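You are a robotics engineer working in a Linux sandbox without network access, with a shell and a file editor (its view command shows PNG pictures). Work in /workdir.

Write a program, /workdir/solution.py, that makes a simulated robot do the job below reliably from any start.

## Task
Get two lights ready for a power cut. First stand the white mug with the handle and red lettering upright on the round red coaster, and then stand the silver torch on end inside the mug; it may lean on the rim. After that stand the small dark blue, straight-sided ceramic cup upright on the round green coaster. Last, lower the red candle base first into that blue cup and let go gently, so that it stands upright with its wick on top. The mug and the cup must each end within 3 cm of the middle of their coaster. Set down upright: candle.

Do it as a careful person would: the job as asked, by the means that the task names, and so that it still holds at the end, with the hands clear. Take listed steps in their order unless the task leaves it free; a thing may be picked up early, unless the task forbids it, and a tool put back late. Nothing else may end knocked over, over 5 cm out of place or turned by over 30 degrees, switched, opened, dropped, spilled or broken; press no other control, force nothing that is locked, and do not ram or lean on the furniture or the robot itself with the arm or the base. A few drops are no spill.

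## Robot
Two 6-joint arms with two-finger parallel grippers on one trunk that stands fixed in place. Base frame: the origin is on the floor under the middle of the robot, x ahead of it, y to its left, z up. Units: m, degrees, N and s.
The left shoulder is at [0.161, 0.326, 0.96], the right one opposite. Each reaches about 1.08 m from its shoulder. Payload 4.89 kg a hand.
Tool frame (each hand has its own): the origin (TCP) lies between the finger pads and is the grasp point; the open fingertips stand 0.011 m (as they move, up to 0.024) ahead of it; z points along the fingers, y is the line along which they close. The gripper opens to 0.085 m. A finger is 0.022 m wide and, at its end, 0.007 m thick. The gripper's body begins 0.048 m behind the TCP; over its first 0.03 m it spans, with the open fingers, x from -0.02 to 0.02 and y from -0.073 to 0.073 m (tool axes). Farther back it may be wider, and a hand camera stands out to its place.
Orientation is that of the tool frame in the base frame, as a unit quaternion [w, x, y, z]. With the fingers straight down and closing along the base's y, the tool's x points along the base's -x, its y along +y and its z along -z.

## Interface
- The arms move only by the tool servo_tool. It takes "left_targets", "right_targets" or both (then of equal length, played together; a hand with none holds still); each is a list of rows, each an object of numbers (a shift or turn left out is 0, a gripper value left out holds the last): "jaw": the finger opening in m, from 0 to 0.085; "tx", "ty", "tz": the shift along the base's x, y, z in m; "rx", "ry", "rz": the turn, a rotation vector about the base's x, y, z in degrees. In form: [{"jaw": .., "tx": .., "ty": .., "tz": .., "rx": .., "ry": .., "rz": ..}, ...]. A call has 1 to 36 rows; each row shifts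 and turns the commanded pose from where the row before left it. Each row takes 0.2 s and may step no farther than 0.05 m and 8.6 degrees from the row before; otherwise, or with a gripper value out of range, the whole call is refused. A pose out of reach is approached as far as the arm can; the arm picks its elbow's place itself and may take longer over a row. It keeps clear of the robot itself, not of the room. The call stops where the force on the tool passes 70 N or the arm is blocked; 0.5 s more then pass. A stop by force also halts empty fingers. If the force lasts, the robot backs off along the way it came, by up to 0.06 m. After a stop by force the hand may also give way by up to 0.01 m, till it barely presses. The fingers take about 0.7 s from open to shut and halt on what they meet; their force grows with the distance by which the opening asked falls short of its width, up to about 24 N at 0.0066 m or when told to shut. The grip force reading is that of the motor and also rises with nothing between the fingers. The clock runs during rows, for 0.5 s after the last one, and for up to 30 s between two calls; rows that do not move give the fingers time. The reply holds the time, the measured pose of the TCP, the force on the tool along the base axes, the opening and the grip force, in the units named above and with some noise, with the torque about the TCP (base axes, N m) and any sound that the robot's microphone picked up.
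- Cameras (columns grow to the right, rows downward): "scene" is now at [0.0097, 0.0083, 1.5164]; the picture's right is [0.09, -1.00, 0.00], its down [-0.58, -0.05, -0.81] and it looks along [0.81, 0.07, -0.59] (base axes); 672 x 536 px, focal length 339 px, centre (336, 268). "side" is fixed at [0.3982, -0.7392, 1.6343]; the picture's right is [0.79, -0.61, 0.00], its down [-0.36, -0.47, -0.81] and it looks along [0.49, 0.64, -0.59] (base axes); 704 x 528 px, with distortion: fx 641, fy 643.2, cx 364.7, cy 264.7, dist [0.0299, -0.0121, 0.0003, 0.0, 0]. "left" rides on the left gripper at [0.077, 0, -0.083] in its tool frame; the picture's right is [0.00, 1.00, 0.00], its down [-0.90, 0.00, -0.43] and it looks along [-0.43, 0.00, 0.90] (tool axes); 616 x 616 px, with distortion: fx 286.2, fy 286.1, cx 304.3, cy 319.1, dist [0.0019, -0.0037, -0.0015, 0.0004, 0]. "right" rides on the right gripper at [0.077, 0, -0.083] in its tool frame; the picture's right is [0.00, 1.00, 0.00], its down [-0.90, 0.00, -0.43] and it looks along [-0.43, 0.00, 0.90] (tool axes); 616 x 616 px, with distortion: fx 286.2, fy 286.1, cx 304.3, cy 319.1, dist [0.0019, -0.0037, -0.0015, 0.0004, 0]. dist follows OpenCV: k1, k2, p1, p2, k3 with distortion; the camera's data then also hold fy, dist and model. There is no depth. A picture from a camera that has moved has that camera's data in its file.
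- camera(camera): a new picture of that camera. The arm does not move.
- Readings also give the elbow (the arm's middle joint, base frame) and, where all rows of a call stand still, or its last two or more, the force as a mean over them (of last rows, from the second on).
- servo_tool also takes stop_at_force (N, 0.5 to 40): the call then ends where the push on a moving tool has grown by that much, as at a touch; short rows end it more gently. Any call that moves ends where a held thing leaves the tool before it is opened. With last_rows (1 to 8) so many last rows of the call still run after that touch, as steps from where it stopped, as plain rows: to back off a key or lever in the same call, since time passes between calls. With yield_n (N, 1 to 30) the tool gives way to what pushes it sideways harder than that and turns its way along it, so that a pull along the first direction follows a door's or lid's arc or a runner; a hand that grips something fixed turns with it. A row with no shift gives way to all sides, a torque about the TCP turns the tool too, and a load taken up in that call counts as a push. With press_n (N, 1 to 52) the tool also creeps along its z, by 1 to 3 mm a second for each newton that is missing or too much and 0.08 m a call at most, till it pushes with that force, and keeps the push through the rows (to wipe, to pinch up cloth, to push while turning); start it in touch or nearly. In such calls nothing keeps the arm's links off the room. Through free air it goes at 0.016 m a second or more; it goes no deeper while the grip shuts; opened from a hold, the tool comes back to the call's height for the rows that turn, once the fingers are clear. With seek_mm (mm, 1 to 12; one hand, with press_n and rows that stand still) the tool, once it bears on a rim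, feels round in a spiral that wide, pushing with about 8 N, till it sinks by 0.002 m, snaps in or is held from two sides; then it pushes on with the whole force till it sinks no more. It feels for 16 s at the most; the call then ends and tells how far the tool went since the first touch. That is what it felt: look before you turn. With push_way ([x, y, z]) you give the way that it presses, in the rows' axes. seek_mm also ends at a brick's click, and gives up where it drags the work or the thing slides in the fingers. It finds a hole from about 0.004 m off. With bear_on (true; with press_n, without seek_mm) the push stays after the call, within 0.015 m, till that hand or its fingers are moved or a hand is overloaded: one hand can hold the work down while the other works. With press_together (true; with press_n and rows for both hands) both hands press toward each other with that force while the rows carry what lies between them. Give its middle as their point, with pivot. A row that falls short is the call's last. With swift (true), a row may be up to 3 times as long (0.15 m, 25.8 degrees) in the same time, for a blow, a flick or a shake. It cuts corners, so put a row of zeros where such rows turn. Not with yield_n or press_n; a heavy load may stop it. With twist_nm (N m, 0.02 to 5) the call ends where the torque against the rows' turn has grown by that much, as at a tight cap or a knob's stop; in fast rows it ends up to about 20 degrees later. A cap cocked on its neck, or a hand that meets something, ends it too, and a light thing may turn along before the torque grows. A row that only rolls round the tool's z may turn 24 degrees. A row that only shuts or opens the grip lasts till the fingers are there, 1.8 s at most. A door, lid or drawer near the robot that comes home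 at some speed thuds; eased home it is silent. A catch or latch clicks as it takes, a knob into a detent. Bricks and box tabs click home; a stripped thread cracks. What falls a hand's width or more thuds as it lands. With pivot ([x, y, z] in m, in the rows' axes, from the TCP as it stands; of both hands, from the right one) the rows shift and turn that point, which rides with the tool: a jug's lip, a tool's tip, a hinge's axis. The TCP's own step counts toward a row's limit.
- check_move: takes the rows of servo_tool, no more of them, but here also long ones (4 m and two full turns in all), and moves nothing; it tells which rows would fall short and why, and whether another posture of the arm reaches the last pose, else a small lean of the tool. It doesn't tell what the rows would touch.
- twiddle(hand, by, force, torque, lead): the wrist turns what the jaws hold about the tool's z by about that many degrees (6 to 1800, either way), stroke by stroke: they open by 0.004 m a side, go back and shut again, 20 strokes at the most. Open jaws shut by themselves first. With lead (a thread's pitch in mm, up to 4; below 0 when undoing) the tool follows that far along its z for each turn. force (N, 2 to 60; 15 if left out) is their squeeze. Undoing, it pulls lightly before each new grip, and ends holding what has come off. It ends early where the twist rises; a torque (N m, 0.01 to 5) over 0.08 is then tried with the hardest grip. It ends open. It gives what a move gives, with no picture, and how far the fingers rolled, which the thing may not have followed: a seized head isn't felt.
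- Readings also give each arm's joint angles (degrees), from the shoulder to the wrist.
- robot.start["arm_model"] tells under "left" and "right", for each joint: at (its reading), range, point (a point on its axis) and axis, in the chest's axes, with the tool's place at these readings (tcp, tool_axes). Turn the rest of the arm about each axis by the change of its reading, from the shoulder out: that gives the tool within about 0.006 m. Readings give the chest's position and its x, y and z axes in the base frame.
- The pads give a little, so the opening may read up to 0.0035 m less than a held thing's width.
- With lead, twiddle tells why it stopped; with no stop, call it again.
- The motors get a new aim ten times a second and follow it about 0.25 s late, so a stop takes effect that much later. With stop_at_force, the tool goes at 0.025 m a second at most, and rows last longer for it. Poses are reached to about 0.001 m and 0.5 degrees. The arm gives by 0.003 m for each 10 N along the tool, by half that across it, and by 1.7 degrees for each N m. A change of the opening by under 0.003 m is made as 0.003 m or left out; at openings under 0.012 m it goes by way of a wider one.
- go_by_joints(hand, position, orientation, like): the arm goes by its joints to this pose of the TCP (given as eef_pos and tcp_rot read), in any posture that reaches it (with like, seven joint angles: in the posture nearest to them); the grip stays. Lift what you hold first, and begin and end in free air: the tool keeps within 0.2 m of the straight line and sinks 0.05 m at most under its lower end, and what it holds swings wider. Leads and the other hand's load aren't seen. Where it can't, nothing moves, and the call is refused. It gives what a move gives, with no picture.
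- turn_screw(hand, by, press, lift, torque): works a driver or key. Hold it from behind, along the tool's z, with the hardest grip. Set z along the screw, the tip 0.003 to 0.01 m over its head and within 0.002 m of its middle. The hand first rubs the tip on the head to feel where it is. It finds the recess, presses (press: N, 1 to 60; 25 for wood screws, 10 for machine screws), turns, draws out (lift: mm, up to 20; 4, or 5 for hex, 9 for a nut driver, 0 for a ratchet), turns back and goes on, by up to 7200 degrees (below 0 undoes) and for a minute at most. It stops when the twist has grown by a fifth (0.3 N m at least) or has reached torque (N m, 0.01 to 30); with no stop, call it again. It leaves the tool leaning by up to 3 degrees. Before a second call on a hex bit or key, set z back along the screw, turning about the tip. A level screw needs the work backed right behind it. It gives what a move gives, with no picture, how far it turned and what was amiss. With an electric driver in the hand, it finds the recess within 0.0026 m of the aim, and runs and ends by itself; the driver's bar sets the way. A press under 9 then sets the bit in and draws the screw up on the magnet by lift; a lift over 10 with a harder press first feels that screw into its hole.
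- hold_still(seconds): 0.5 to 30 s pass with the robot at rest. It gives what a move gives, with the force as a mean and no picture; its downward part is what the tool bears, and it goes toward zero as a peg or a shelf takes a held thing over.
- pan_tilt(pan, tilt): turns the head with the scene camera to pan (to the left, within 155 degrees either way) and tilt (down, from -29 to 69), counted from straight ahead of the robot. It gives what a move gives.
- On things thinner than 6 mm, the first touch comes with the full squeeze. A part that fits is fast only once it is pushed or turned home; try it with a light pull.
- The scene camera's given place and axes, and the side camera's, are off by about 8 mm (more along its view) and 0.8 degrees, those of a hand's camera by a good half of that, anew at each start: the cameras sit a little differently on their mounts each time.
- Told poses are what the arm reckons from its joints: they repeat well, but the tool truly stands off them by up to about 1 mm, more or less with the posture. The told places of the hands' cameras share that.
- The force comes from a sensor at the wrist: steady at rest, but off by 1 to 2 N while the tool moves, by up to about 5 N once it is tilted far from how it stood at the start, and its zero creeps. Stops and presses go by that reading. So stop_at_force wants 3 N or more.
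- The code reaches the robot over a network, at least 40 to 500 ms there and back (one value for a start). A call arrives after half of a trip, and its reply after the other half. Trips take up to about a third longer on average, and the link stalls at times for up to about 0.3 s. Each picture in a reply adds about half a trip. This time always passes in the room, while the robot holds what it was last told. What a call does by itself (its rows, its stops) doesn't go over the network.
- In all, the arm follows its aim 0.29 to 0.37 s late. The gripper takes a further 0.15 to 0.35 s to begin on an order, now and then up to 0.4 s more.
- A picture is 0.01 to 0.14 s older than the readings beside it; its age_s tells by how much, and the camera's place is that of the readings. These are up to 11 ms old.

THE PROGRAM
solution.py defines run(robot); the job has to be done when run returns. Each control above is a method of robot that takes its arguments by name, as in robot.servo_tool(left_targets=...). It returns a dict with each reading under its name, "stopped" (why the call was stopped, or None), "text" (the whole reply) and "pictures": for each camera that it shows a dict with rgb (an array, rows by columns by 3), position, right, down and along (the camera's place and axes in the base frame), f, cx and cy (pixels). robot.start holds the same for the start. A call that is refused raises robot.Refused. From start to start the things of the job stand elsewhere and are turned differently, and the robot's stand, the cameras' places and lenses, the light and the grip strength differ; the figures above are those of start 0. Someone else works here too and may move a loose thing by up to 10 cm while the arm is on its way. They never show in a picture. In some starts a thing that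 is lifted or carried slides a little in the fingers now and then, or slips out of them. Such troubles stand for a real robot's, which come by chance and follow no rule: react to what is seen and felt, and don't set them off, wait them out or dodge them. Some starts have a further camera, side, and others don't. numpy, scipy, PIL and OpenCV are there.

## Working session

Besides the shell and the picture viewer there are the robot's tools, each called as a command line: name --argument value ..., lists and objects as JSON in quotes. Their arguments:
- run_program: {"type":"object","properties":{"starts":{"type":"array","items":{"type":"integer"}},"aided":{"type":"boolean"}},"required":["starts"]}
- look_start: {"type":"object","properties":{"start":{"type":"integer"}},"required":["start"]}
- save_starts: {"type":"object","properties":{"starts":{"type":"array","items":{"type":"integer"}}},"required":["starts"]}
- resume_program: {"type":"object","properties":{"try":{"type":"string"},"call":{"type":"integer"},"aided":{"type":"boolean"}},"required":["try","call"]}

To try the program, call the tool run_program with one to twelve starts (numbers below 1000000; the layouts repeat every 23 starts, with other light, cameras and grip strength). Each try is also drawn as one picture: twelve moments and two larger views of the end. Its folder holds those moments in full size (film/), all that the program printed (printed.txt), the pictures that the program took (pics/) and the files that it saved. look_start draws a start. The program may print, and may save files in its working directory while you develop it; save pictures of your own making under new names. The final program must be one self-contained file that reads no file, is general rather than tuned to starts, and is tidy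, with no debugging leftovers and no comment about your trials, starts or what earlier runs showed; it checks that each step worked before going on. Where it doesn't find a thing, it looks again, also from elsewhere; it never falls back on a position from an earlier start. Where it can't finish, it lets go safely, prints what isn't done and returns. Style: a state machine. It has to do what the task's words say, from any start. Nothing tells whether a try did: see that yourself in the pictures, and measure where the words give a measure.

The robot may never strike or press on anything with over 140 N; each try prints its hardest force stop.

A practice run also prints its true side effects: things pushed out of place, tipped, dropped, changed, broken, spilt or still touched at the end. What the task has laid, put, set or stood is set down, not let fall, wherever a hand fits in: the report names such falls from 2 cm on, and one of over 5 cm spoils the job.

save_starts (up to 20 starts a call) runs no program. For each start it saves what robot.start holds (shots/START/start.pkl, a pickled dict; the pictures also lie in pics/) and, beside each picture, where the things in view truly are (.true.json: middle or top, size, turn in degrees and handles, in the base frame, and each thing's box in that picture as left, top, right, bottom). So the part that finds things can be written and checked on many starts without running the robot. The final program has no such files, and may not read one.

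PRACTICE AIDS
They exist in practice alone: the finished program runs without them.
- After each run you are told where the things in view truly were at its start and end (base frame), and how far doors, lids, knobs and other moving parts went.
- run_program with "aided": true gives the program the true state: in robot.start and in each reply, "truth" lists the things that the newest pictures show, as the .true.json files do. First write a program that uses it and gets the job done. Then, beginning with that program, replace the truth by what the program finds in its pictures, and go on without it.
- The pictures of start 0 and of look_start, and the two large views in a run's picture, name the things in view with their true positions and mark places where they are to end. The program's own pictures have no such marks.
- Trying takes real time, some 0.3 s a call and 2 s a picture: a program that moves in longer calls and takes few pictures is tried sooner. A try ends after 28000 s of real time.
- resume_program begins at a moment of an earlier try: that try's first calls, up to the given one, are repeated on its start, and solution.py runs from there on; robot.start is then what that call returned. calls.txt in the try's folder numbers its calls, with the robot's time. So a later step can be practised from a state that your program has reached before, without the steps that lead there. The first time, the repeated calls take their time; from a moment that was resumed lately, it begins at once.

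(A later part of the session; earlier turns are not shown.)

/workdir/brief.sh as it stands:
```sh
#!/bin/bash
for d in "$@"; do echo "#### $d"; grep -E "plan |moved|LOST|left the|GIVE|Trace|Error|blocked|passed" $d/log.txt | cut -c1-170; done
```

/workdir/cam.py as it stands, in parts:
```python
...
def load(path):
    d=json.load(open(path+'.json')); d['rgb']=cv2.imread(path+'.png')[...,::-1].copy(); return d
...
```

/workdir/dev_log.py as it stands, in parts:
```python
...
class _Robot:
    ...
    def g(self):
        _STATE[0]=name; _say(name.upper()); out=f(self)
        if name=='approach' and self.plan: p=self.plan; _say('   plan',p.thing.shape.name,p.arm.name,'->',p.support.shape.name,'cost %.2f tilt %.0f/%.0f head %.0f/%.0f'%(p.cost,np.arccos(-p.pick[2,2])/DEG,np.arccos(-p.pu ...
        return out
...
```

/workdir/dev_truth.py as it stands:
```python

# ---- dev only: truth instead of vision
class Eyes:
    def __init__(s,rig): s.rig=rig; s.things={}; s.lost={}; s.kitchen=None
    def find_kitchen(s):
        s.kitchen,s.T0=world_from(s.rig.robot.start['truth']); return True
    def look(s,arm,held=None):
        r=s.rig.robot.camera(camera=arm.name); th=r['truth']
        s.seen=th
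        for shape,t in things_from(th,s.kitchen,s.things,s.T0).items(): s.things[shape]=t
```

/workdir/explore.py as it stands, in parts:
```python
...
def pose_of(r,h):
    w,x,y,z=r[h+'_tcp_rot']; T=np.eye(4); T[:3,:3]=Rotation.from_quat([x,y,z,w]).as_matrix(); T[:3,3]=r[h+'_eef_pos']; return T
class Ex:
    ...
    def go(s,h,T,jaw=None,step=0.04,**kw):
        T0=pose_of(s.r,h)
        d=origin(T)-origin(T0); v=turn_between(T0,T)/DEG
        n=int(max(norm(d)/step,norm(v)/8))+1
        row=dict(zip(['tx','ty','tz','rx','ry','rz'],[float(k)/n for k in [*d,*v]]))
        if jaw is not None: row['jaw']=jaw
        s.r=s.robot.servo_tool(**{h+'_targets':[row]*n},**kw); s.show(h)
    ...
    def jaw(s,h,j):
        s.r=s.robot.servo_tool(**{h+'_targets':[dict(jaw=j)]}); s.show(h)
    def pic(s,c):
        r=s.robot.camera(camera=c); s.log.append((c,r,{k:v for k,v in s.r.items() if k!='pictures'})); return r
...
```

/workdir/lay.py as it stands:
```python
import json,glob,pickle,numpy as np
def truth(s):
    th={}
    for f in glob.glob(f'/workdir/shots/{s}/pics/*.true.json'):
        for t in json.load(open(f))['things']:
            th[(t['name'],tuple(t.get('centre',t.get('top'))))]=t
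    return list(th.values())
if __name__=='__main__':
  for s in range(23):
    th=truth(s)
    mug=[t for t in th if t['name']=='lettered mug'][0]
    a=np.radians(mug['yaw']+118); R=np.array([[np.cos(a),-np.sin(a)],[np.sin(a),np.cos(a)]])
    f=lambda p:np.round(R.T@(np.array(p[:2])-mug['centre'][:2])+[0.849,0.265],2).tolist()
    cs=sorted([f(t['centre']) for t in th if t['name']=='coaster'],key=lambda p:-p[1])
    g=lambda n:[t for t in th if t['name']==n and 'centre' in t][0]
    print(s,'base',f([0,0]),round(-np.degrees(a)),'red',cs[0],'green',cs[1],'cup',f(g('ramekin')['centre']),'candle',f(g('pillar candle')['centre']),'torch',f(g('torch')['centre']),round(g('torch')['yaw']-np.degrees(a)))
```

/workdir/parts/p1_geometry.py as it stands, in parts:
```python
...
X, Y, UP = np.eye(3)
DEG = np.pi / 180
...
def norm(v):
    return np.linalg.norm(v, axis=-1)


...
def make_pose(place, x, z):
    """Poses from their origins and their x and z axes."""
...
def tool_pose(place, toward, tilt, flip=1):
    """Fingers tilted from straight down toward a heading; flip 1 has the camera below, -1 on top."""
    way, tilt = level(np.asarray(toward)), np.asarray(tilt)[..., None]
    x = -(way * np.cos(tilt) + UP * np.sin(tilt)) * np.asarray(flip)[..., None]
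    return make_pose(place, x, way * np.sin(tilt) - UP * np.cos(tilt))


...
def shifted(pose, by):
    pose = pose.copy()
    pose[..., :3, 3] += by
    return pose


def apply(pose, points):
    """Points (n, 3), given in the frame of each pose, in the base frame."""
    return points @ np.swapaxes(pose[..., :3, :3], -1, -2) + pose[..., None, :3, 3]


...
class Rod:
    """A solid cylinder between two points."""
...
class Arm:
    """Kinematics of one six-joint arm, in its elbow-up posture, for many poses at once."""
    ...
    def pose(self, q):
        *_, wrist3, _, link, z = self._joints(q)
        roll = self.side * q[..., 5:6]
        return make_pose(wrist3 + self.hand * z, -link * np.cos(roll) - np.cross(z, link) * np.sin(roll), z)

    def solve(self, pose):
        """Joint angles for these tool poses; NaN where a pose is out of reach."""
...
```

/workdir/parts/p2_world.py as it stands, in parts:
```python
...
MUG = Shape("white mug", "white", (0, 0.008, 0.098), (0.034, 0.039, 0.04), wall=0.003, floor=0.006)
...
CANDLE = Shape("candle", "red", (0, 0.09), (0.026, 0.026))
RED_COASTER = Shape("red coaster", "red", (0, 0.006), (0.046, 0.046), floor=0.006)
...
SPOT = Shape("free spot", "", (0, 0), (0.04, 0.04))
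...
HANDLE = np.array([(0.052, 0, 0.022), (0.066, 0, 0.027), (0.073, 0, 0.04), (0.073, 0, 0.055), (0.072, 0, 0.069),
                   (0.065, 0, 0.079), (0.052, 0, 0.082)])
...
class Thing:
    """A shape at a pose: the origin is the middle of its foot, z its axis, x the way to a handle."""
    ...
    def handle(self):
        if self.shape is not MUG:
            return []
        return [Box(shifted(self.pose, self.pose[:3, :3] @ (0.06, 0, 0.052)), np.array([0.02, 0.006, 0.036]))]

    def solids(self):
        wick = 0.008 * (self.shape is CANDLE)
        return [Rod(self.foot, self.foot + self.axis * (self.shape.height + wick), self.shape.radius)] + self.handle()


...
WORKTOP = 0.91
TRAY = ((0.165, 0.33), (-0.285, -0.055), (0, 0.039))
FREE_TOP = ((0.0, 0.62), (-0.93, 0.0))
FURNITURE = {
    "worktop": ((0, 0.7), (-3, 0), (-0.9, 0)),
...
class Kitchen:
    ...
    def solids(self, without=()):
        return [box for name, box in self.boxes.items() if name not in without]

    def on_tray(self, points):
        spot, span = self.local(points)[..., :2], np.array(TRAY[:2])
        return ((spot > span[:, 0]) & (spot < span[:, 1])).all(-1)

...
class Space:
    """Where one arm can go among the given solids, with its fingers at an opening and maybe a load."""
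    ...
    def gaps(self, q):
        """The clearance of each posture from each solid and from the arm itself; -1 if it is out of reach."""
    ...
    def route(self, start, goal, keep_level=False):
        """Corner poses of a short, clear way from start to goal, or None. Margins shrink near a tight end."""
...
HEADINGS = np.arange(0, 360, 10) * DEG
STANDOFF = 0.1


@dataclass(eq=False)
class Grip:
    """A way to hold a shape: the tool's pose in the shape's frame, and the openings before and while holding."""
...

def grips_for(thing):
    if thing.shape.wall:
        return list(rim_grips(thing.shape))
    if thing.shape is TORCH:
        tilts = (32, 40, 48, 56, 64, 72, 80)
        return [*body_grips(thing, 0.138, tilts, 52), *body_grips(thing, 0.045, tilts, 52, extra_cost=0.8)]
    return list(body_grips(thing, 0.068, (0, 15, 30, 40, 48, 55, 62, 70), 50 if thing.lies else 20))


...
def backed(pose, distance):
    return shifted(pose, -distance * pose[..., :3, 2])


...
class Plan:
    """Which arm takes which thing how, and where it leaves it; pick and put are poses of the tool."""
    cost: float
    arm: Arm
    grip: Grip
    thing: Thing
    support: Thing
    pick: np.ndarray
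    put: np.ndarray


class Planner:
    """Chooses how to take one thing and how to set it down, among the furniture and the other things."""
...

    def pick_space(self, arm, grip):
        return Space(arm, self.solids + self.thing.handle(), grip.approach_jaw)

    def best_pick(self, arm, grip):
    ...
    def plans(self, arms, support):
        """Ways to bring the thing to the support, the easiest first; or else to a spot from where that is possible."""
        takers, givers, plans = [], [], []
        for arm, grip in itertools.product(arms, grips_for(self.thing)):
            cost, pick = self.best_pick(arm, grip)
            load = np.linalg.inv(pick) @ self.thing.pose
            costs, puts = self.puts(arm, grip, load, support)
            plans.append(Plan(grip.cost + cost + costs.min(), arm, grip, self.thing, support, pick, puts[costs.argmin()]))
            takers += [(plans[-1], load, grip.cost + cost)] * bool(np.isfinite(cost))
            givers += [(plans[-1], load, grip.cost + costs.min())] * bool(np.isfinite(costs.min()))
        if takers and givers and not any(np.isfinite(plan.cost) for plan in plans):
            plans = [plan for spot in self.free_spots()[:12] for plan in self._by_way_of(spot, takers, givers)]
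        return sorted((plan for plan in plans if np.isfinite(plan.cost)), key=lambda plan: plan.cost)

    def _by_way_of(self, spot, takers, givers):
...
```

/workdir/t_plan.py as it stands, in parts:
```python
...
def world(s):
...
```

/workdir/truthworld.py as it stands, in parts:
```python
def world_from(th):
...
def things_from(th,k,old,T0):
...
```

```bash
cd /workdir; ./brief.sh runs/008_start{29,37,18,27}| cut -c1-130 | head -70;  for d in runs/008_start{39,17,38,24,25,31,21,34}; do ./brief.sh $d | grep -v "plan \|moved \[-\?[0-5].0, -\?[0-5].0, -\?[0-5].0\] turned [0-3]$"; done; grep -n -A14 "plan torch" runs/008_start27/log.txt | tail -5; tail -32 runs/008_start27/log.txt | cut -c1-150
```

```text
#### runs/008_start29
   plan white mug left -> red coaster cost 0.22 tilt 30/30 head 67/30
   plan torch left -> white mug cost 0.56 tilt 18/72 head -89/30
   #43 look left13 torch(held) moved [3.0, 2.0, -0.0] turned 4
   #46 look left14 torch(held) moved [-0.0, 0.0, -0.0] turned 8
   #50 look left15 torch moved [-17.0, -9.0, -3.0] turned 14
   plan torch left -> white mug cost 0.03 tilt 26/48 head 27/30
   plan torch left -> white mug cost 0.04 tilt 25/48 head 28/30
   plan torch left -> white mug cost 0.04 tilt 25/48 head 28/30
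   plan torch left -> white mug cost 0.04 tilt 25/48 head 28/30
   plan torch left -> white mug cost 0.04 tilt 25/48 head 28/30
   plan torch left -> white mug cost 0.04 tilt 25/48 head 28/30
   plan torch left -> white mug cost 0.04 tilt 25/48 head 28/30
GIVE_UP
#### runs/008_start37
   plan white mug left -> red coaster cost 1.21 tilt 55/55 head 32/10
   #8 look left1 white mug moved [30.0, 3.0, 0.0] turned 0
   plan white mug left -> red coaster cost 1.21 tilt 55/55 head 32/10
   plan white mug left -> red coaster cost 1.21 tilt 55/55 head 32/10
   plan white mug left -> red coaster cost 1.21 tilt 55/55 head 32/10
   plan white mug left -> red coaster cost 1.21 tilt 55/55 head 32/10
   plan white mug left -> red coaster cost 1.21 tilt 55/55 head 32/10
   plan white mug left -> red coaster cost 1.21 tilt 55/55 head 32/10
   plan white mug left -> red coaster cost 1.21 tilt 55/55 head 32/10
GIVE_UP
#### runs/008_start18
   plan white mug right -> red coaster cost 1.45 tilt 55/55 head 52/20
   #6 look right2 white mug moved [17.0, 50.0, 0.0] turned 0
   plan white mug right -> red coaster cost 1.45 tilt 55/55 head 52/20
   plan white mug right -> red coaster cost 1.45 tilt 55/55 head 52/20
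   plan white mug right -> red coaster cost 1.45 tilt 55/55 head 52/20
   plan white mug right -> red coaster cost 1.45 tilt 55/55 head 52/20
   plan white mug right -> red coaster cost 1.45 tilt 55/55 head 52/20
   plan white mug right -> red coaster cost 1.45 tilt 55/55 head 52/20
   plan white mug right -> red coaster cost 1.45 tilt 55/55 head 52/20
GIVE_UP
#### runs/008_start27
   plan white mug left -> red coaster cost 0.22 tilt 30/30 head 22/-0
   #20 look left6 white mug(held) moved [3.0, -0.0, -3.0] turned 4
   plan torch left -> white mug cost 0.74 tilt 10/80 head 136/-10
   #35 look left11 torch moved [7.0, 68.0, 0.0] turned 2
   plan torch left -> white mug cost 0.60 tilt 10/80 head 138/-10
   #51 look left17 torch(held) moved [5.0, -2.0, 0.0] turned 5
   #54 look left18 torch(held) moved [-0.0, 0.0, -1.0] turned 16
   #56 look left19 torch(held) moved [-0.0, -1.0, 0.0] turned 14
GIVE_UP
   #61 look left20 torch moved [-6.0, 1.0, -25.0] turned 14
#### runs/008_start39
#### runs/008_start17
#### runs/008_start38
   #47 look right14 torch(held) moved [-0.0, 0.0, -1.0] turned 4
   #57 look right17 blue cup moved [-24.0, -47.0, 0.0] turned 0
   #91 look right29 candle(held) moved [-4.0, -0.0, -30.0] turned 0
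#### runs/008_start24
   #55 look right17 blue cup moved [-63.0, -7.0, 0.0] turned 0
#### runs/008_start25
#### runs/008_start31
#### runs/008_start21
#### runs/008_start34
74-   #45 look left15 
75-GRASP
76-   #46 t98 l 1 jaw [0.7695, 0.1522, 0.9378] F [0.4, -0.1, 0.6] gap 0.0437  
77-LIFT
78-   #47 t101 l 9 g12 [0.7687, 0.1518, 0.968] F [0.6, -0.1, -2.6] gap 0.0437  
   #41 t90 l 12 g5 [0.7764, 0.1458, 0.988] F [0.4, -0.3, 0.3] gap 0.0788  
CLOSE_IN
   #42 look left14 
   #43 t92 l 3 g5 [0.7764, 0.1457, 0.9868] F [0.6, 0.0, -0.3] gap 0.0788  
   #44 t95 l 12 g5 [0.7695, 0.1521, 0.9378] F [0.2, -0.2, 0.2] gap 0.0788  
CLOSE_IN
   #45 look left15 
GRASP
   #46 t98 l 1 jaw [0.7695, 0.1522, 0.9378] F [0.4, -0.1, 0.6] gap 0.0437  
LIFT
   #47 t101 l 9 g12 [0.7687, 0.1518, 0.968] F [0.6, -0.1, -2.6] gap 0.0437  
CARRY
   #48 look left16 
   #49 t106 l 17 g [0.9403, 0.1685, 1.157] F [-1.9, -0.8, -1.3] gap 0.0432  
   #50 t110 l 13 g [0.9571, 0.1742, 1.1771] F [-3.9, -2.5, -1.3] gap 0.0432  
CARRY
   #51 look left17 torch(held) moved [5.0, -2.0, 0.0] turned 5
   #52 t114 l 12 g [0.9464, 0.1748, 1.1769] F [-2.1, -1.2, -1.5] gap 0.0432  
   #53 t118 l 16 g [0.8378, 0.217, 0.9729] F [-0.2, -0.5, -1.6] gap 0.0428  
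CARRY
   #54 look left18 torch(held) moved [-0.0, 0.0, -1.0] turned 16
   #55 t120 l 8 g [0.8244, 0.2306, 0.9585] F [0.4, -1.1, -1.9] gap 0.0428  
CARRY
   #56 look left19 torch(held) moved [-0.0, -1.0, 0.0] turned 14
GIVE_UP
   #57 t124 l 36 g4 [0.8248, 0.2299, 0.9397] F [0.2, -0.8, -1.4] gap 0.0428 stopped in row 11 (left hand): the force on the tool changed by as much as
LET_GO
   #58 t125 l 1 jaw [0.8248, 0.2299, 0.9398] F [-0.1, -0.8, 0.0] gap 0.0516  
   #59 t127 l 1 jaw [0.8248, 0.2298, 0.9397] F [0.1, -0.7, 0.2] gap 0.0796  
RETREAT
   #60 t132 l 23 g8 [0.8436, 0.2615, 1.0324] F [0.3, -1.0, -0.2] gap 0.0796  
   #61 look left20 torch moved [-6.0, 1.0, -25.0] turned 14
```

```bash
cd /workdir
cat > e5.py <<'EOF'
def run(robot):
    x=Ex(robot); h='right'; arm=Arm(h,robot.start); k,T=world_from(robot.start['truth'])
    x.show=lambda h:None
    def tr(tag):
        t=[t for t in x.r['truth'] if t['name']=='lettered mug']
        print(tag,x.r[h+'_finger_gap'],x.r[h+'_grip_force'],(x.r['stopped'] or '')[:50],[(a['centre'],a['yaw'],a['tilt']) for a in t])
    x.jaw(h,0.04)
    for tilt,r,z in ((60,0.066,0.074),(40,0.069,0.069),(75,0.064,0.076)):
        th=T[MUG]
        G=tool_pose(np.array([r,0,z]),np.pi,tilt*DEG); G=backed(G,0.005); P=th.pose@G
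        sp=Space(arm,k.solids()+[s for t in T.values() for s in t.solids()],0.04)
        way=sp.route(pose_of(x.r,h),backed(P,0.08)); print('tilt',tilt,way is not None,Space(arm,k.solids(),0.04).gaps(arm.solve(P)).min())
        if way is None: continue
        for p in way: x.go(h,p,step=0.03)
        x.pic(h); x.go(h,P,step=0.005,stop_at_force=6); tr('at'); x.jaw(h,0); tr('shut'); x.pic(h)
        L=shifted(P,0.006*UP); x.go(h,L,step=0.005); x.r=robot.hold_still(seconds=2); tr('lift')
        M=shifted(L,-0.11*k.inward); x.go(h,M,step=0.01); tr('out'); x.r=robot.hold_still(seconds=10); tr('wait'); x.pic(h)
        x.go(h,shifted(M,0.05*Y),step=0.018);x.go(h,M,step=0.018); tr('shake')
        x.go(h,L,step=0.005,stop_at_force=8); x.go(h,P,step=0.002,stop_at_force=5); x.jaw(h,0.04); tr('down'); x.go(h,backed(P,0.08),step=0.01); x.pic(h)
        m=[t for t in x.r.get('truth',[]) if t['name']=='lettered mug']
        T.update({s:t for s,t in things_from(x.r['truth'],k,T,T).items() if s is MUG})
EOF
cat parts/p1_geometry.py parts/p2_world.py explore.py truthworld.py e5.py > solution.py; grep -h "gap 0.0[01]" runs/008*/log.txt | head -0; python - <<'EOF'
import pickle,glob
for d in sorted(glob.glob('/workdir/runs/00[78]*')):
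    L=pickle.load(open(d+'/log.pkl','rb'))['log']
    print(d[-8:],max(max(e['readings']['left_grip_force'],e['readings']['right_grip_force']) for e in L),end='; ')
EOF
```

```text
_start13 43.3; _start28 44.2; 7_start3 34.4; _start17 22.9; _start18 0.2; _start21 34.2; _start24 21.0; _start25 29.0; _start27 40.2; _start29 42.2; _start31 40.1; _start34 22.0; _start37 0.2; _start38 37.0; _start39 25.2; 
```

run_program --starts '[0]' --aided true

```text
start 0: the program crashed; ended at 74 s after 33 calls; force stops 0; side effects: white mug is still touched; picture: runs/009_start0/film.png
truly, at the start (base frame, m): lettered mug middle [0.849, 0.265, 0.998], turned -118.0 degrees; coaster middle [0.974, -0.135, 0.913], turned 64.0 degrees; torch middle [0.724, -0.168, 0.932], turned 58.0 degrees; white mug top [0.858, 0.282, 0.955], turned -118.0 degrees; ramekin middle [0.968, -0.308, 0.933], turned 116.0 degrees; coaster middle [0.786, -0.339, 0.913], turned -80.0 degrees; pillar candle middle [0.665, -0.293, 0.955], turned -9.0 degrees; ramekin top [0.968, -0.308, 0.914], turned 116.0 degrees; fridge door middle [0.595, 0.778, 1.373], turned to 0.0 degrees (shut 0.0, open 110.0)
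truly, at the end (base frame, m): lettered mug middle [0.753, 0.254, 0.982], turned -109.0 degrees; coaster middle [0.974, -0.135, 0.913], turned 64.0 degrees; torch middle [0.724, -0.168, 0.932], turned 58.0 degrees; white mug top [0.745, 0.247, 0.936], turned -109.0 degrees; ramekin middle [0.968, -0.308, 0.933], turned 116.0 degrees; coaster middle [0.786, -0.339, 0.913], turned -80.0 degrees; pillar candle middle [0.665, -0.293, 0.955], turned -9.0 degrees; steam knob middle [0.895, 0.197, 1.15], turned to 0.0 degrees (shut 0.0, open 90.0); coffee strength dial middle [0.895, 0.282, 1.17], turned to 90.0 degrees (shut 0.0, open 180.0); cocoa sachet middle [0.849, 0.052, 0.912], turned -82.0 degrees; coffee machine long coffee key middle [0.907, 0.34, 1.149], slid to -0.0 (shut 0.0, open 0.003); coffee machine rinse key middle [0.907, 0.227, 1.207], slid to -0.0 (shut 0.0, open 0.003); cocoa sachet middle [0.817, 0.019, 0.917], turned -115.0 degrees; cocoa sachet middle [0.733, 0.004, 0.912], turned -90.0 degrees; coffee machine espresso key middle [0.907, 0.34, 1.178], slid to -0.0 (shut 0.0, open 0.003); dregs box middle [0.998, 0.199, 0.995], turned -90.0 degrees
truly, parts that move: fridge door turns from 0 (shut) to 110 (open) degrees: 0 at the start, 0 to 0 on the way, 0 at the end; steam knob turns from 0 (shut) to 90 (open) degrees: 0 at the start, 0 to 0 on the way, 0 at the end; coffee strength dial turns from 0 (shut) to 180 (open) degrees: 90 at the start, 90 to 90 on the way, 90 at the end; coffee machine rinse key slides from 0 (shut) to 3 (open) mm: -0 at the start, -0 to -0 on the way, -0 at the end; coffee machine long coffee key slides from 0 (shut) to 3 (open) mm: -0 at the start, -0 to -0 on the way, -0 at the end; coffee machine espresso key slides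 from 0 (shut) to 3 (open) mm: -0 at the start, -0 to -0 on the way, -0 at the end; coffee machine power key slides from 0 (shut) to 3 (open) mm: -0 at the start, -0 to -0 on the way, -0 at the end
tilt 60 True -0.006776244844410258
at 0.04 0.0  [([0.849, 0.265, 0.998], -118.0, 0)]
shut 0.0108 24.0  [([0.85, 0.265, 0.998], -117.0, 0)]
lift 0.0108 24.1  [([0.85, 0.264, 1.004], -118.0, 0)]
out 0.0108 23.0  [([0.739, 0.264, 1.005], -118.0, 0)]
wait 0.0108 23.6  [([0.739, 0.264, 1.004], -118.0, 0)]
shake 0.0108 23.4  [([0.74, 0.264, 1.005], -118.0, 0)]
down 0.0404 0.0  [([0.849, 0.264, 0.998], -118.0, 0)]
tilt 40 True -0.0030859379157569776
at 0.0404 0.0  [([0.849, 0.264, 0.998], -118.0, 0)]
shut 0.0108 23.3  [([0.849, 0.264, 0.998], -118.0, 0)]
lift 0.0108 23.9  [([0.849, 0.265, 1.004], -117.0, 0)]
out 0.0108 23.4  [([0.74, 0.264, 1.005], -117.0, 0)]
wait 0.0108 23.7  [([0.74, 0.264, 1.005], -117.0, 0)]
shake 0.0108 24.1  [([0.736, 0.257, 0.985], -118.0, 24)]
Traceback (most recent call last):
  File "solution.py", line 742, in run
    x.go(h,L,step=0.005,stop_at_force=8); x.go(h,P,step=0.002,stop_at_force=5); x.jaw(h,0.04); tr('down'); x.go(h,backed(P,0.08),step=0.01); x.pic(h)
                                          ~~~~^^^^^^^^^^^^^^^^^^^^^^^^^^^^^^^^
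  File "solution.py", line 683, in go
    s.r=s.robot.servo_tool(**{h+'_targets':[row]*n},**kw); s.show(h)
        ~~~~~~~~~~~~~~~~~~^^^^^^^^^^^^^^^^^^^^^^^^^^^^^^^
Refused: the rows must be a list of 1 to 36 entries
```

```bash
cd /workdir
python - <<'EOF'
s=open('parts/p2_world.py').read()
s=s.replace('''def grips_for(thing):''','''def handle_grips():
    """The fingertips round the upright bar of the mug's handle."""
    for aside, tilt in itertools.product(range(-60, 61, 12), (35, 48, 60, 72)):
        pose = backed(tool_pose(HANDLE[2:4].mean(0), (180 + aside) * DEG, tilt * DEG), 0.008)
        yield Grip(pose, 0.036, (0.005, 0.024), DRAG_COST + 0.3 * (aside / 60) ** 2 + 0.2 * ((tilt - 58) / 25) ** 2)


def grips_for(thing):''')
s=s.replace('''STANDOFF = 0.1
''','''STANDOFF = 0.1
DRAG_COST = 1.8
''')
s=s.replace('''TRAY = ((0.165, 0.33), (-0.285, -0.055), (0, 0.039))
''','''TRAY = ((0.165, 0.33), (-0.285, -0.055), (0, 0.039))
TRAY_FRONT = np.array([(0.218, -0.165, 0.039)])
''')
s=s.replace('''    pick: np.ndarray
    put: np.ndarray
''','''    pick: np.ndarray
    put: np.ndarray
    drag: bool = False
''')
s=s.replace('''        return sorted((plan for plan in plans if np.isfinite(plan.cost)), key=lambda plan: plan.cost)
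''','''        plans += self._drags(arms)
        return sorted((plan for plan in plans if np.isfinite(plan.cost)), key=lambda plan: plan.cost)

    def _drags(self, arms):
        """Ways to draw the mug by its handle to the front of the drip tray, where its rim is easier to take."""
        spot = Thing(SPOT, make_pose(apply(self.kitchen.frame, TRAY_FRONT)[0], X, UP))
        shift = (spot.foot - self.thing.foot) * (1, 1, 0)
        if self.shape is MUG and self.kitchen.on_tray(self.thing.foot) and norm(shift) > 0.015:
            for arm, grip in itertools.product(arms, handle_grips()):
                pick = self.thing.pose @ grip.pose
                way = np.array([backed(pick, back) for back in (0, STANDOFF / 2, STANDOFF)])[:, None]
                cost = (self.pick_space(arm, grip, drag=True).cost(*way)
                        + Space(arm, self.solids, grip.approach_jaw).cost(*shifted(way, shift)))[0] / 2
                yield Plan(grip.cost + cost, arm, grip, self.thing, spot, pick, shifted(pick, shift), drag=True)
''')
s=s.replace('''    def pick_space(self, arm, grip):
        return Space(arm, self.solids + self.thing.handle(), grip.approach_jaw)
''','''    def pick_space(self, arm, grip, drag=False):
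        """The hand has to stay clear of the part of the mug that it does not take."""
        return Space(arm, self.solids + ([self.thing.body()] if drag else self.thing.handle()), grip.approach_jaw)
''')
s=s.replace('''    def solids(self):
        wick = 0.008 * (self.shape is CANDLE)
        return [Rod(self.foot, self.foot + self.axis * (self.shape.height + wick), self.shape.radius)] + self.handle()
''','''    def body(self):
        wick = 0.008 * (self.shape is CANDLE)
        return Rod(self.foot, self.foot + self.axis * (self.shape.height + wick), self.shape.radius)

    def solids(self):
        return [self.body()] + self.handle()
''')
open('parts/p2_world.py','w').write(s)
EOF
cat > t_tray.py <<'EOF'
exec(open('t_plan.py').read().split("if __name__")[0])
W=[world(s) for s in (0,1,3,5,6,8,13,14,16,18)]
Ys=np.arange(-0.09,-0.26,-0.04)
print('      '+' '.join('%7.2f'%y for y in Ys))
for x in (0.275,0.258,0.241):
    line='%.3f '%x
    for y in Ys:
        n=0;m=0;g=[]
        for st,k,T in W:
            arms=[Arm(h,st) for h in ('left','right')]
            T=dict(T); P=T[MUG].pose.copy(); P[:3,3]=apply(k.frame,np.array([[x,y,0.039]]))[0]; T[MUG]=Thing(MUG,P)
            pl=Planner(k,T,MUG); P=pl.plans(arms,T[RED_COASTER]); n+=bool(P); m+=bool(P) and P[0].drag
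            if P: p=P[0]; g.append(pl.pick_space(p.arm,p.grip,p.drag).gaps(p.arm.solve(p.pick[None])).min())
        line+=' %2d/%2d g%2.0f'%(n,m,1000*min(g+[1]))
    print(line,flush=True)
EOF
python t_tray.py
```

```text
        -0.09   -0.13   -0.17   -0.21   -0.25
0.275  10/10 g10 10/10 g11 10/10 g 4 10/10 g 2  0/ 0 g1000
0.258  10/ 4 g 2 10/ 3 g 2 10/ 0 g 2 10/ 0 g 2 10/ 0 g 7
0.241  10/ 2 g 7 10/ 1 g 4 10/ 0 g11 10/ 0 g10 10/ 0 g12
```

```bash
cd /workdir && ls && cat build.sh && wc -l parts/*.py && cat parts/p1_geometry.py
```

```text
brief.sh
build.sh
cal0_left.npy
cal0_right.npy
cam.py
dev_log.py
dev_truth.py
e2.py
e3.py
e4.py
e5.py
explore.py
fing.pkl
lay.py
m.py
mont.py
ov.py
parts
pics
runs
shots
solution.py
start0
summ.py
t_fing.py
t_fing2.py
t_kin.py
t_mc.py
t_plan.py
t_sift.py
t_tray.py
t_why.py
truthworld.py
view
#!/bin/bash
# usage: build.sh truth|dev|final
cd /workdir
case $1 in
 truth) cat parts/p1*.py parts/p2*.py parts/p3*.py truthworld.py dev_truth.py parts/p5*.py dev_log.py;;
 dev) cat parts/p[1-5]*.py dev_log.py;;
 final) cat parts/p[1-5]*.py;;
esac > solution.py
python -c "import ast;ast.parse(open('solution.py').read())"; wc -l solution.py
  255 parts/p1_geometry.py
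  442 parts/p2_world.py
   53 parts/p3_rig.py
  289 parts/p5_job.py
 1039 total
"""Get two lights ready: mug on the red coaster, torch in the mug, cup on the green coaster, candle in the cup.

A state machine (class Job) takes the first step that does not hold yet, looks, plans a grasp and a
set-down for either arm, carries it out under force guards and looks again to see that it worked.
Lengths are metres, angles radians; a pose is a 4 x 4 matrix in the base frame.
"""
import itertools
from dataclasses import dataclass, replace

import cv2
import numpy as np
from scipy import ndimage
from scipy.optimize import least_squares
from scipy.sparse.csgraph import dijkstra
from scipy.spatial.transform import Rotation

X, Y, UP = np.eye(3)
DEG = np.pi / 180


# ---------------------------------------------------------------- geometry

def norm(v):
    return np.linalg.norm(v, axis=-1)


def unit(v):
    return v / np.maximum(norm(v), 1e-12)[..., None]


def dot(a, b):
    return (a * b).sum(-1)


def level(angle):
    """Level unit vectors with these headings."""
    return np.stack([np.cos(angle), np.sin(angle), np.zeros_like(angle, dtype=float)], -1)


def heading(v):
    return np.arctan2(v[..., 1], v[..., 0])


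def wrap(angle):
    return (angle + np.pi) % (2 * np.pi) - np.pi


def make_pose(place, x, z):
    """Poses from their origins and their x and z axes."""
    place, x, z = np.broadcast_arrays(place, x, z)
    pose = np.zeros(place.shape[:-1] + (4, 4))
    pose[..., :3, :] = np.stack([x, np.cross(z, x), z, place], -1)
    pose[..., 3, 3] = 1
    return pose


def tool_pose(place, toward, tilt, flip=1):
    """Fingers tilted from straight down toward a heading; flip 1 has the camera below, -1 on top."""
    way, tilt = level(np.asarray(toward)), np.asarray(tilt)[..., None]
    x = -(way * np.cos(tilt) + UP * np.sin(tilt)) * np.asarray(flip)[..., None]
    return make_pose(place, x, way * np.sin(tilt) - UP * np.cos(tilt))


def origin(pose):
    return pose[..., :3, 3]


def shifted(pose, by):
    pose = pose.copy()
    pose[..., :3, 3] += by
    return pose


def apply(pose, points):
    """Points (n, 3), given in the frame of each pose, in the base frame."""
    return points @ np.swapaxes(pose[..., :3, :3], -1, -2) + pose[..., None, :3, 3]


def turn_between(a, b):
    """The rotation vector, in base axes, that turns pose a to pose b."""
    return Rotation.from_matrix(b[..., :3, :3] @ np.swapaxes(a[..., :3, :3], -1, -2)).as_rotvec()


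def twisted(step):
    """The small pose change made of a shift step[:3] and a rotation vector step[3:]."""
    pose = np.eye(4)
    pose[:3, :3], pose[:3, 3] = Rotation.from_rotvec(step[3:]).as_matrix(), step[:3]
    return pose


def tipped(pose, axis, pivot):
    """The pose turned about a pivot, the shortest way, until its z lies along the axis."""
    turn = Rotation.align_vectors(axis, pose[:3, 2])[0].as_rotvec()
    return shifted(twisted(np.r_[0, 0, 0, turn]) @ shifted(pose, -pivot), pivot)


def line_between(a, b, spacing=0.008):
    """Poses on the straight way from a to b, both included."""
    shift, turn = origin(b) - origin(a), turn_between(a, b)
    share = np.linspace(0, 1, int(max(norm(shift), 0.2 * norm(turn)) / spacing) + 2)[:, None]
    poses = np.tile(a, (len(share), 1, 1))
    poses[:, :3, :3] = Rotation.from_rotvec(share * turn).as_matrix() @ a[:3, :3]
    return shifted(poses, share * shift)


def grid(*axes):
    """All combinations of the given values, one array for each."""
    return [a.ravel() for a in np.meshgrid(*axes, indexing="ij")]


# ---------------------------------------------------------------- solids

@dataclass
class Box:
    pose: np.ndarray
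    half: np.ndarray

    def distance(self, points):
        out = np.abs((points - origin(self.pose)) @ self.pose[:3, :3]) - self.half
        return norm(np.maximum(out, 0)) + np.minimum(out.max(-1), 0)


@dataclass
class Rod:
    """A solid cylinder between two points."""
    start: np.ndarray
    end: np.ndarray
    radius: float

    def distance(self, points):
        axis, rel = unit(self.end - self.start), points - (self.start + self.end) / 2
        along = rel @ axis
        side = np.sqrt(np.maximum(dot(rel, rel) - along ** 2, 0)) - self.radius
        cap = np.abs(along) - norm(self.end - self.start) / 2
        return np.hypot(np.maximum(side, 0), np.maximum(cap, 0)) + np.minimum(np.maximum(side, cap), 0)


def gaps_to(solids, balls):
    """The distance from each set of balls (..., n, 4: centre and radius) to each of the solids."""
    return np.stack([(solid.distance(balls[..., :3]) - balls[..., 3]).min(-1) for solid in solids], -1)


def place_balls(pose, balls):
    centres = apply(pose, balls[:, :3])
    return np.concatenate([centres, np.broadcast_to(balls[:, 3:], centres.shape[:-1] + (1,))], -1)


# ---------------------------------------------------------------- the arms

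OPEN = 0.085


def fingertip(jaw):
    """How far the fingertips stand ahead of the TCP at this opening."""
    return 0.024 - 0.013 * (jaw / OPEN) ** 2


def hand_balls(jaw):
    """Balls in the tool frame that cover the fingers, the gripper's body and what is mounted on it."""
    tip, half = fingertip(jaw), jaw / 2
    balls = [(0.081, 0, -0.0985, 0.022), (0.052, 0, -0.115, 0.012), (-0.044, 0, -0.092, 0.019),
             (-0.044, 0, -0.11, 0.019), (0, 0, -0.082, 0.028), (0, 0, -0.125, 0.042)]
    for s in (-1, 1):
        balls += [(x, s * (half + 0.004), tip - back, 0.006) for x in (-0.006, 0.006) for back in (0.006, 0.017)]
        balls += [(0, s * (half + 0.008), tip - 0.031, 0.012), (0, s * (half + 0.014), tip - 0.047, 0.016),
                  (0, s * (half / 2 + 0.008), tip / 2 - 0.066, 0.02), (0, s * (0.05 + half / 5), tip - 0.074, 0.016),
                  (0, s * 0.045, -0.085, 0.022)]
    return np.array(balls)


class Arm:
    """Kinematics of one six-joint arm, in its elbow-up posture, for many poses at once."""

    def __init__(self, name, start):
        model = start["arm_model"][name]
        point, across = np.array(model["point"]), np.array(model["axis"][1])
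        self.name = name
        self.base = point[0] + start["chest position"]
        self.side = -np.sign(self.base[1])
        self.upper, self.fore = (norm(np.cross(point[i + 1] - point[i], across)) for i in (2, 3))
        self.offset = abs((point[5] - point[0]) @ across)
        self.shoulder = abs((point[1] - point[0]) @ across)
        self.wrist = abs((point[6] - point[5]) @ model["axis"][5])
        self.hand = abs((model["tcp"] - point[5]) @ model["axis"][6])
        self.low, self.high = np.delete(model["range"], 2, 0).T * DEG + [[4 * DEG], [-4 * DEG]]
        self.low[2], self.low[4], self.high[4] = 10 * DEG, 15 * DEG, 165 * DEG

    def _axes(self, q):
        """The arm's outward and inward directions and those of its two wrist links."""
        out = level(self.side * q[..., 0])
        inward = self.side * np.cross(UP, out)
        pitch = (q[..., 1] + q[..., 2] - q[..., 3])[..., None]
        link = out * np.cos(pitch) - UP * np.sin(pitch)
        down = -UP * np.cos(pitch) - out * np.sin(pitch)
        return out, inward, link, down * np.sin(q[..., 4:5]) + inward * np.cos(q[..., 4:5])

    def _joints(self, q):
        out, inward, link, z = self._axes(q)
        a, b = q[..., 1:2], q[..., 1:2] + q[..., 2:3]
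        elbow = self.base + self.upper * (out * np.sin(a) + UP * np.cos(a))
        wrist1 = elbow + self.fore * (out * np.sin(b) + UP * np.cos(b))
        wrist2 = wrist1 + self.offset * inward
        return elbow, wrist1, wrist2, wrist2 + self.wrist * link, inward, link, z

    def pose(self, q):
        *_, wrist3, _, link, z = self._joints(q)
        roll = self.side * q[..., 5:6]
        return make_pose(wrist3 + self.hand * z, -link * np.cos(roll) - np.cross(z, link) * np.sin(roll), z)

    def solve(self, pose):
        """Joint angles for these tool poses; NaN where a pose is out of reach."""
        x, z = pose[..., :3, 0], pose[..., :3, 2]
        wrist3 = origin(pose) - self.hand * z - self.base
        with np.errstate(invalid="ignore", divide="ignore"):
            yaw = heading(wrist3) - self.side * np.arcsin(self.offset / norm(wrist3[..., :2]))
            out = level(yaw)
            q5 = np.arccos(np.clip(self.side * dot(z, np.cross(UP, out)), -1, 1))
            pitch = np.arctan2(-dot(z, out), -z[..., 2])
            link = out * np.cos(pitch)[..., None] - UP * np.sin(pitch)[..., None]
            wrist1 = wrist3 - self.wrist * link
            r, h = dot(wrist1, out), wrist1[..., 2]
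            q3 = np.arccos((r * r + h * h - self.upper ** 2 - self.fore ** 2) / (2 * self.upper * self.fore))
            q2 = np.arctan2(r, h) - np.arctan2(self.fore * np.sin(q3), self.upper + self.fore * np.cos(q3))
            q6 = self.side * np.arctan2(-dot(x, np.cross(z, link)), -dot(x, link))
            q = np.stack([self.side * wrap(yaw), q2, q3, q2 + q3 - pitch, q5, q6], -1)
            return np.where(((q >= self.low) & (q <= self.high)).all(-1, keepdims=True), q, np.nan)

    def links(self, q):
        """Start, end and radius of each link behind the gripper, from the shoulder out."""
        elbow, wrist1, wrist2, wrist3, inward, link, z = self._joints(q)
        aside = self.shoulder * inward
        return [(self.base + aside, elbow + aside, 0.066), (elbow + aside, elbow, 0.066), (elbow, wrist1, 0.047),
                (wrist1 - 0.015 * inward, wrist2, 0.047), (wrist2 - 0.025 * link, wrist3, 0.045),
                (wrist3 - 0.03 * z, wrist3 + 0.09 * z, 0.043)]

    def link_balls(self, q):
        balls = []
        for (start, end, radius), count in zip(self.links(q), (7, 3, 10, 5, 4, 4)):
            balls += [np.concatenate([start + share * (end - start), np.full(end.shape[:-1] + (1,), radius)], -1)
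                      for share in np.linspace(0, 1, count)]
        return np.stack(balls, -2)

    def own_gap(self, q, balls):
        """The least distance of balls at the hand from the arm's own upper arm and forearm."""
        gap = np.inf
        for start, end, radius in self.links(q)[:3]:
            run, rel = (end - start)[..., None, :], balls[..., :3] - start[..., None, :]
            share = np.clip(dot(rel, run) / dot(run, run), 0, 1)
            gap = np.minimum(gap, (norm(rel - share[..., None] * run) - balls[..., 3]).min(-1) - radius)
        return gap

    def strain(self, q):
        """A cost that grows as the arm nears its full stretch, a straight wrist or a joint's end."""
        near = np.maximum(0, 1 - np.minimum(q - self.low, self.high - q) / (25 * DEG))
        return (near ** 2).sum(-1)
```

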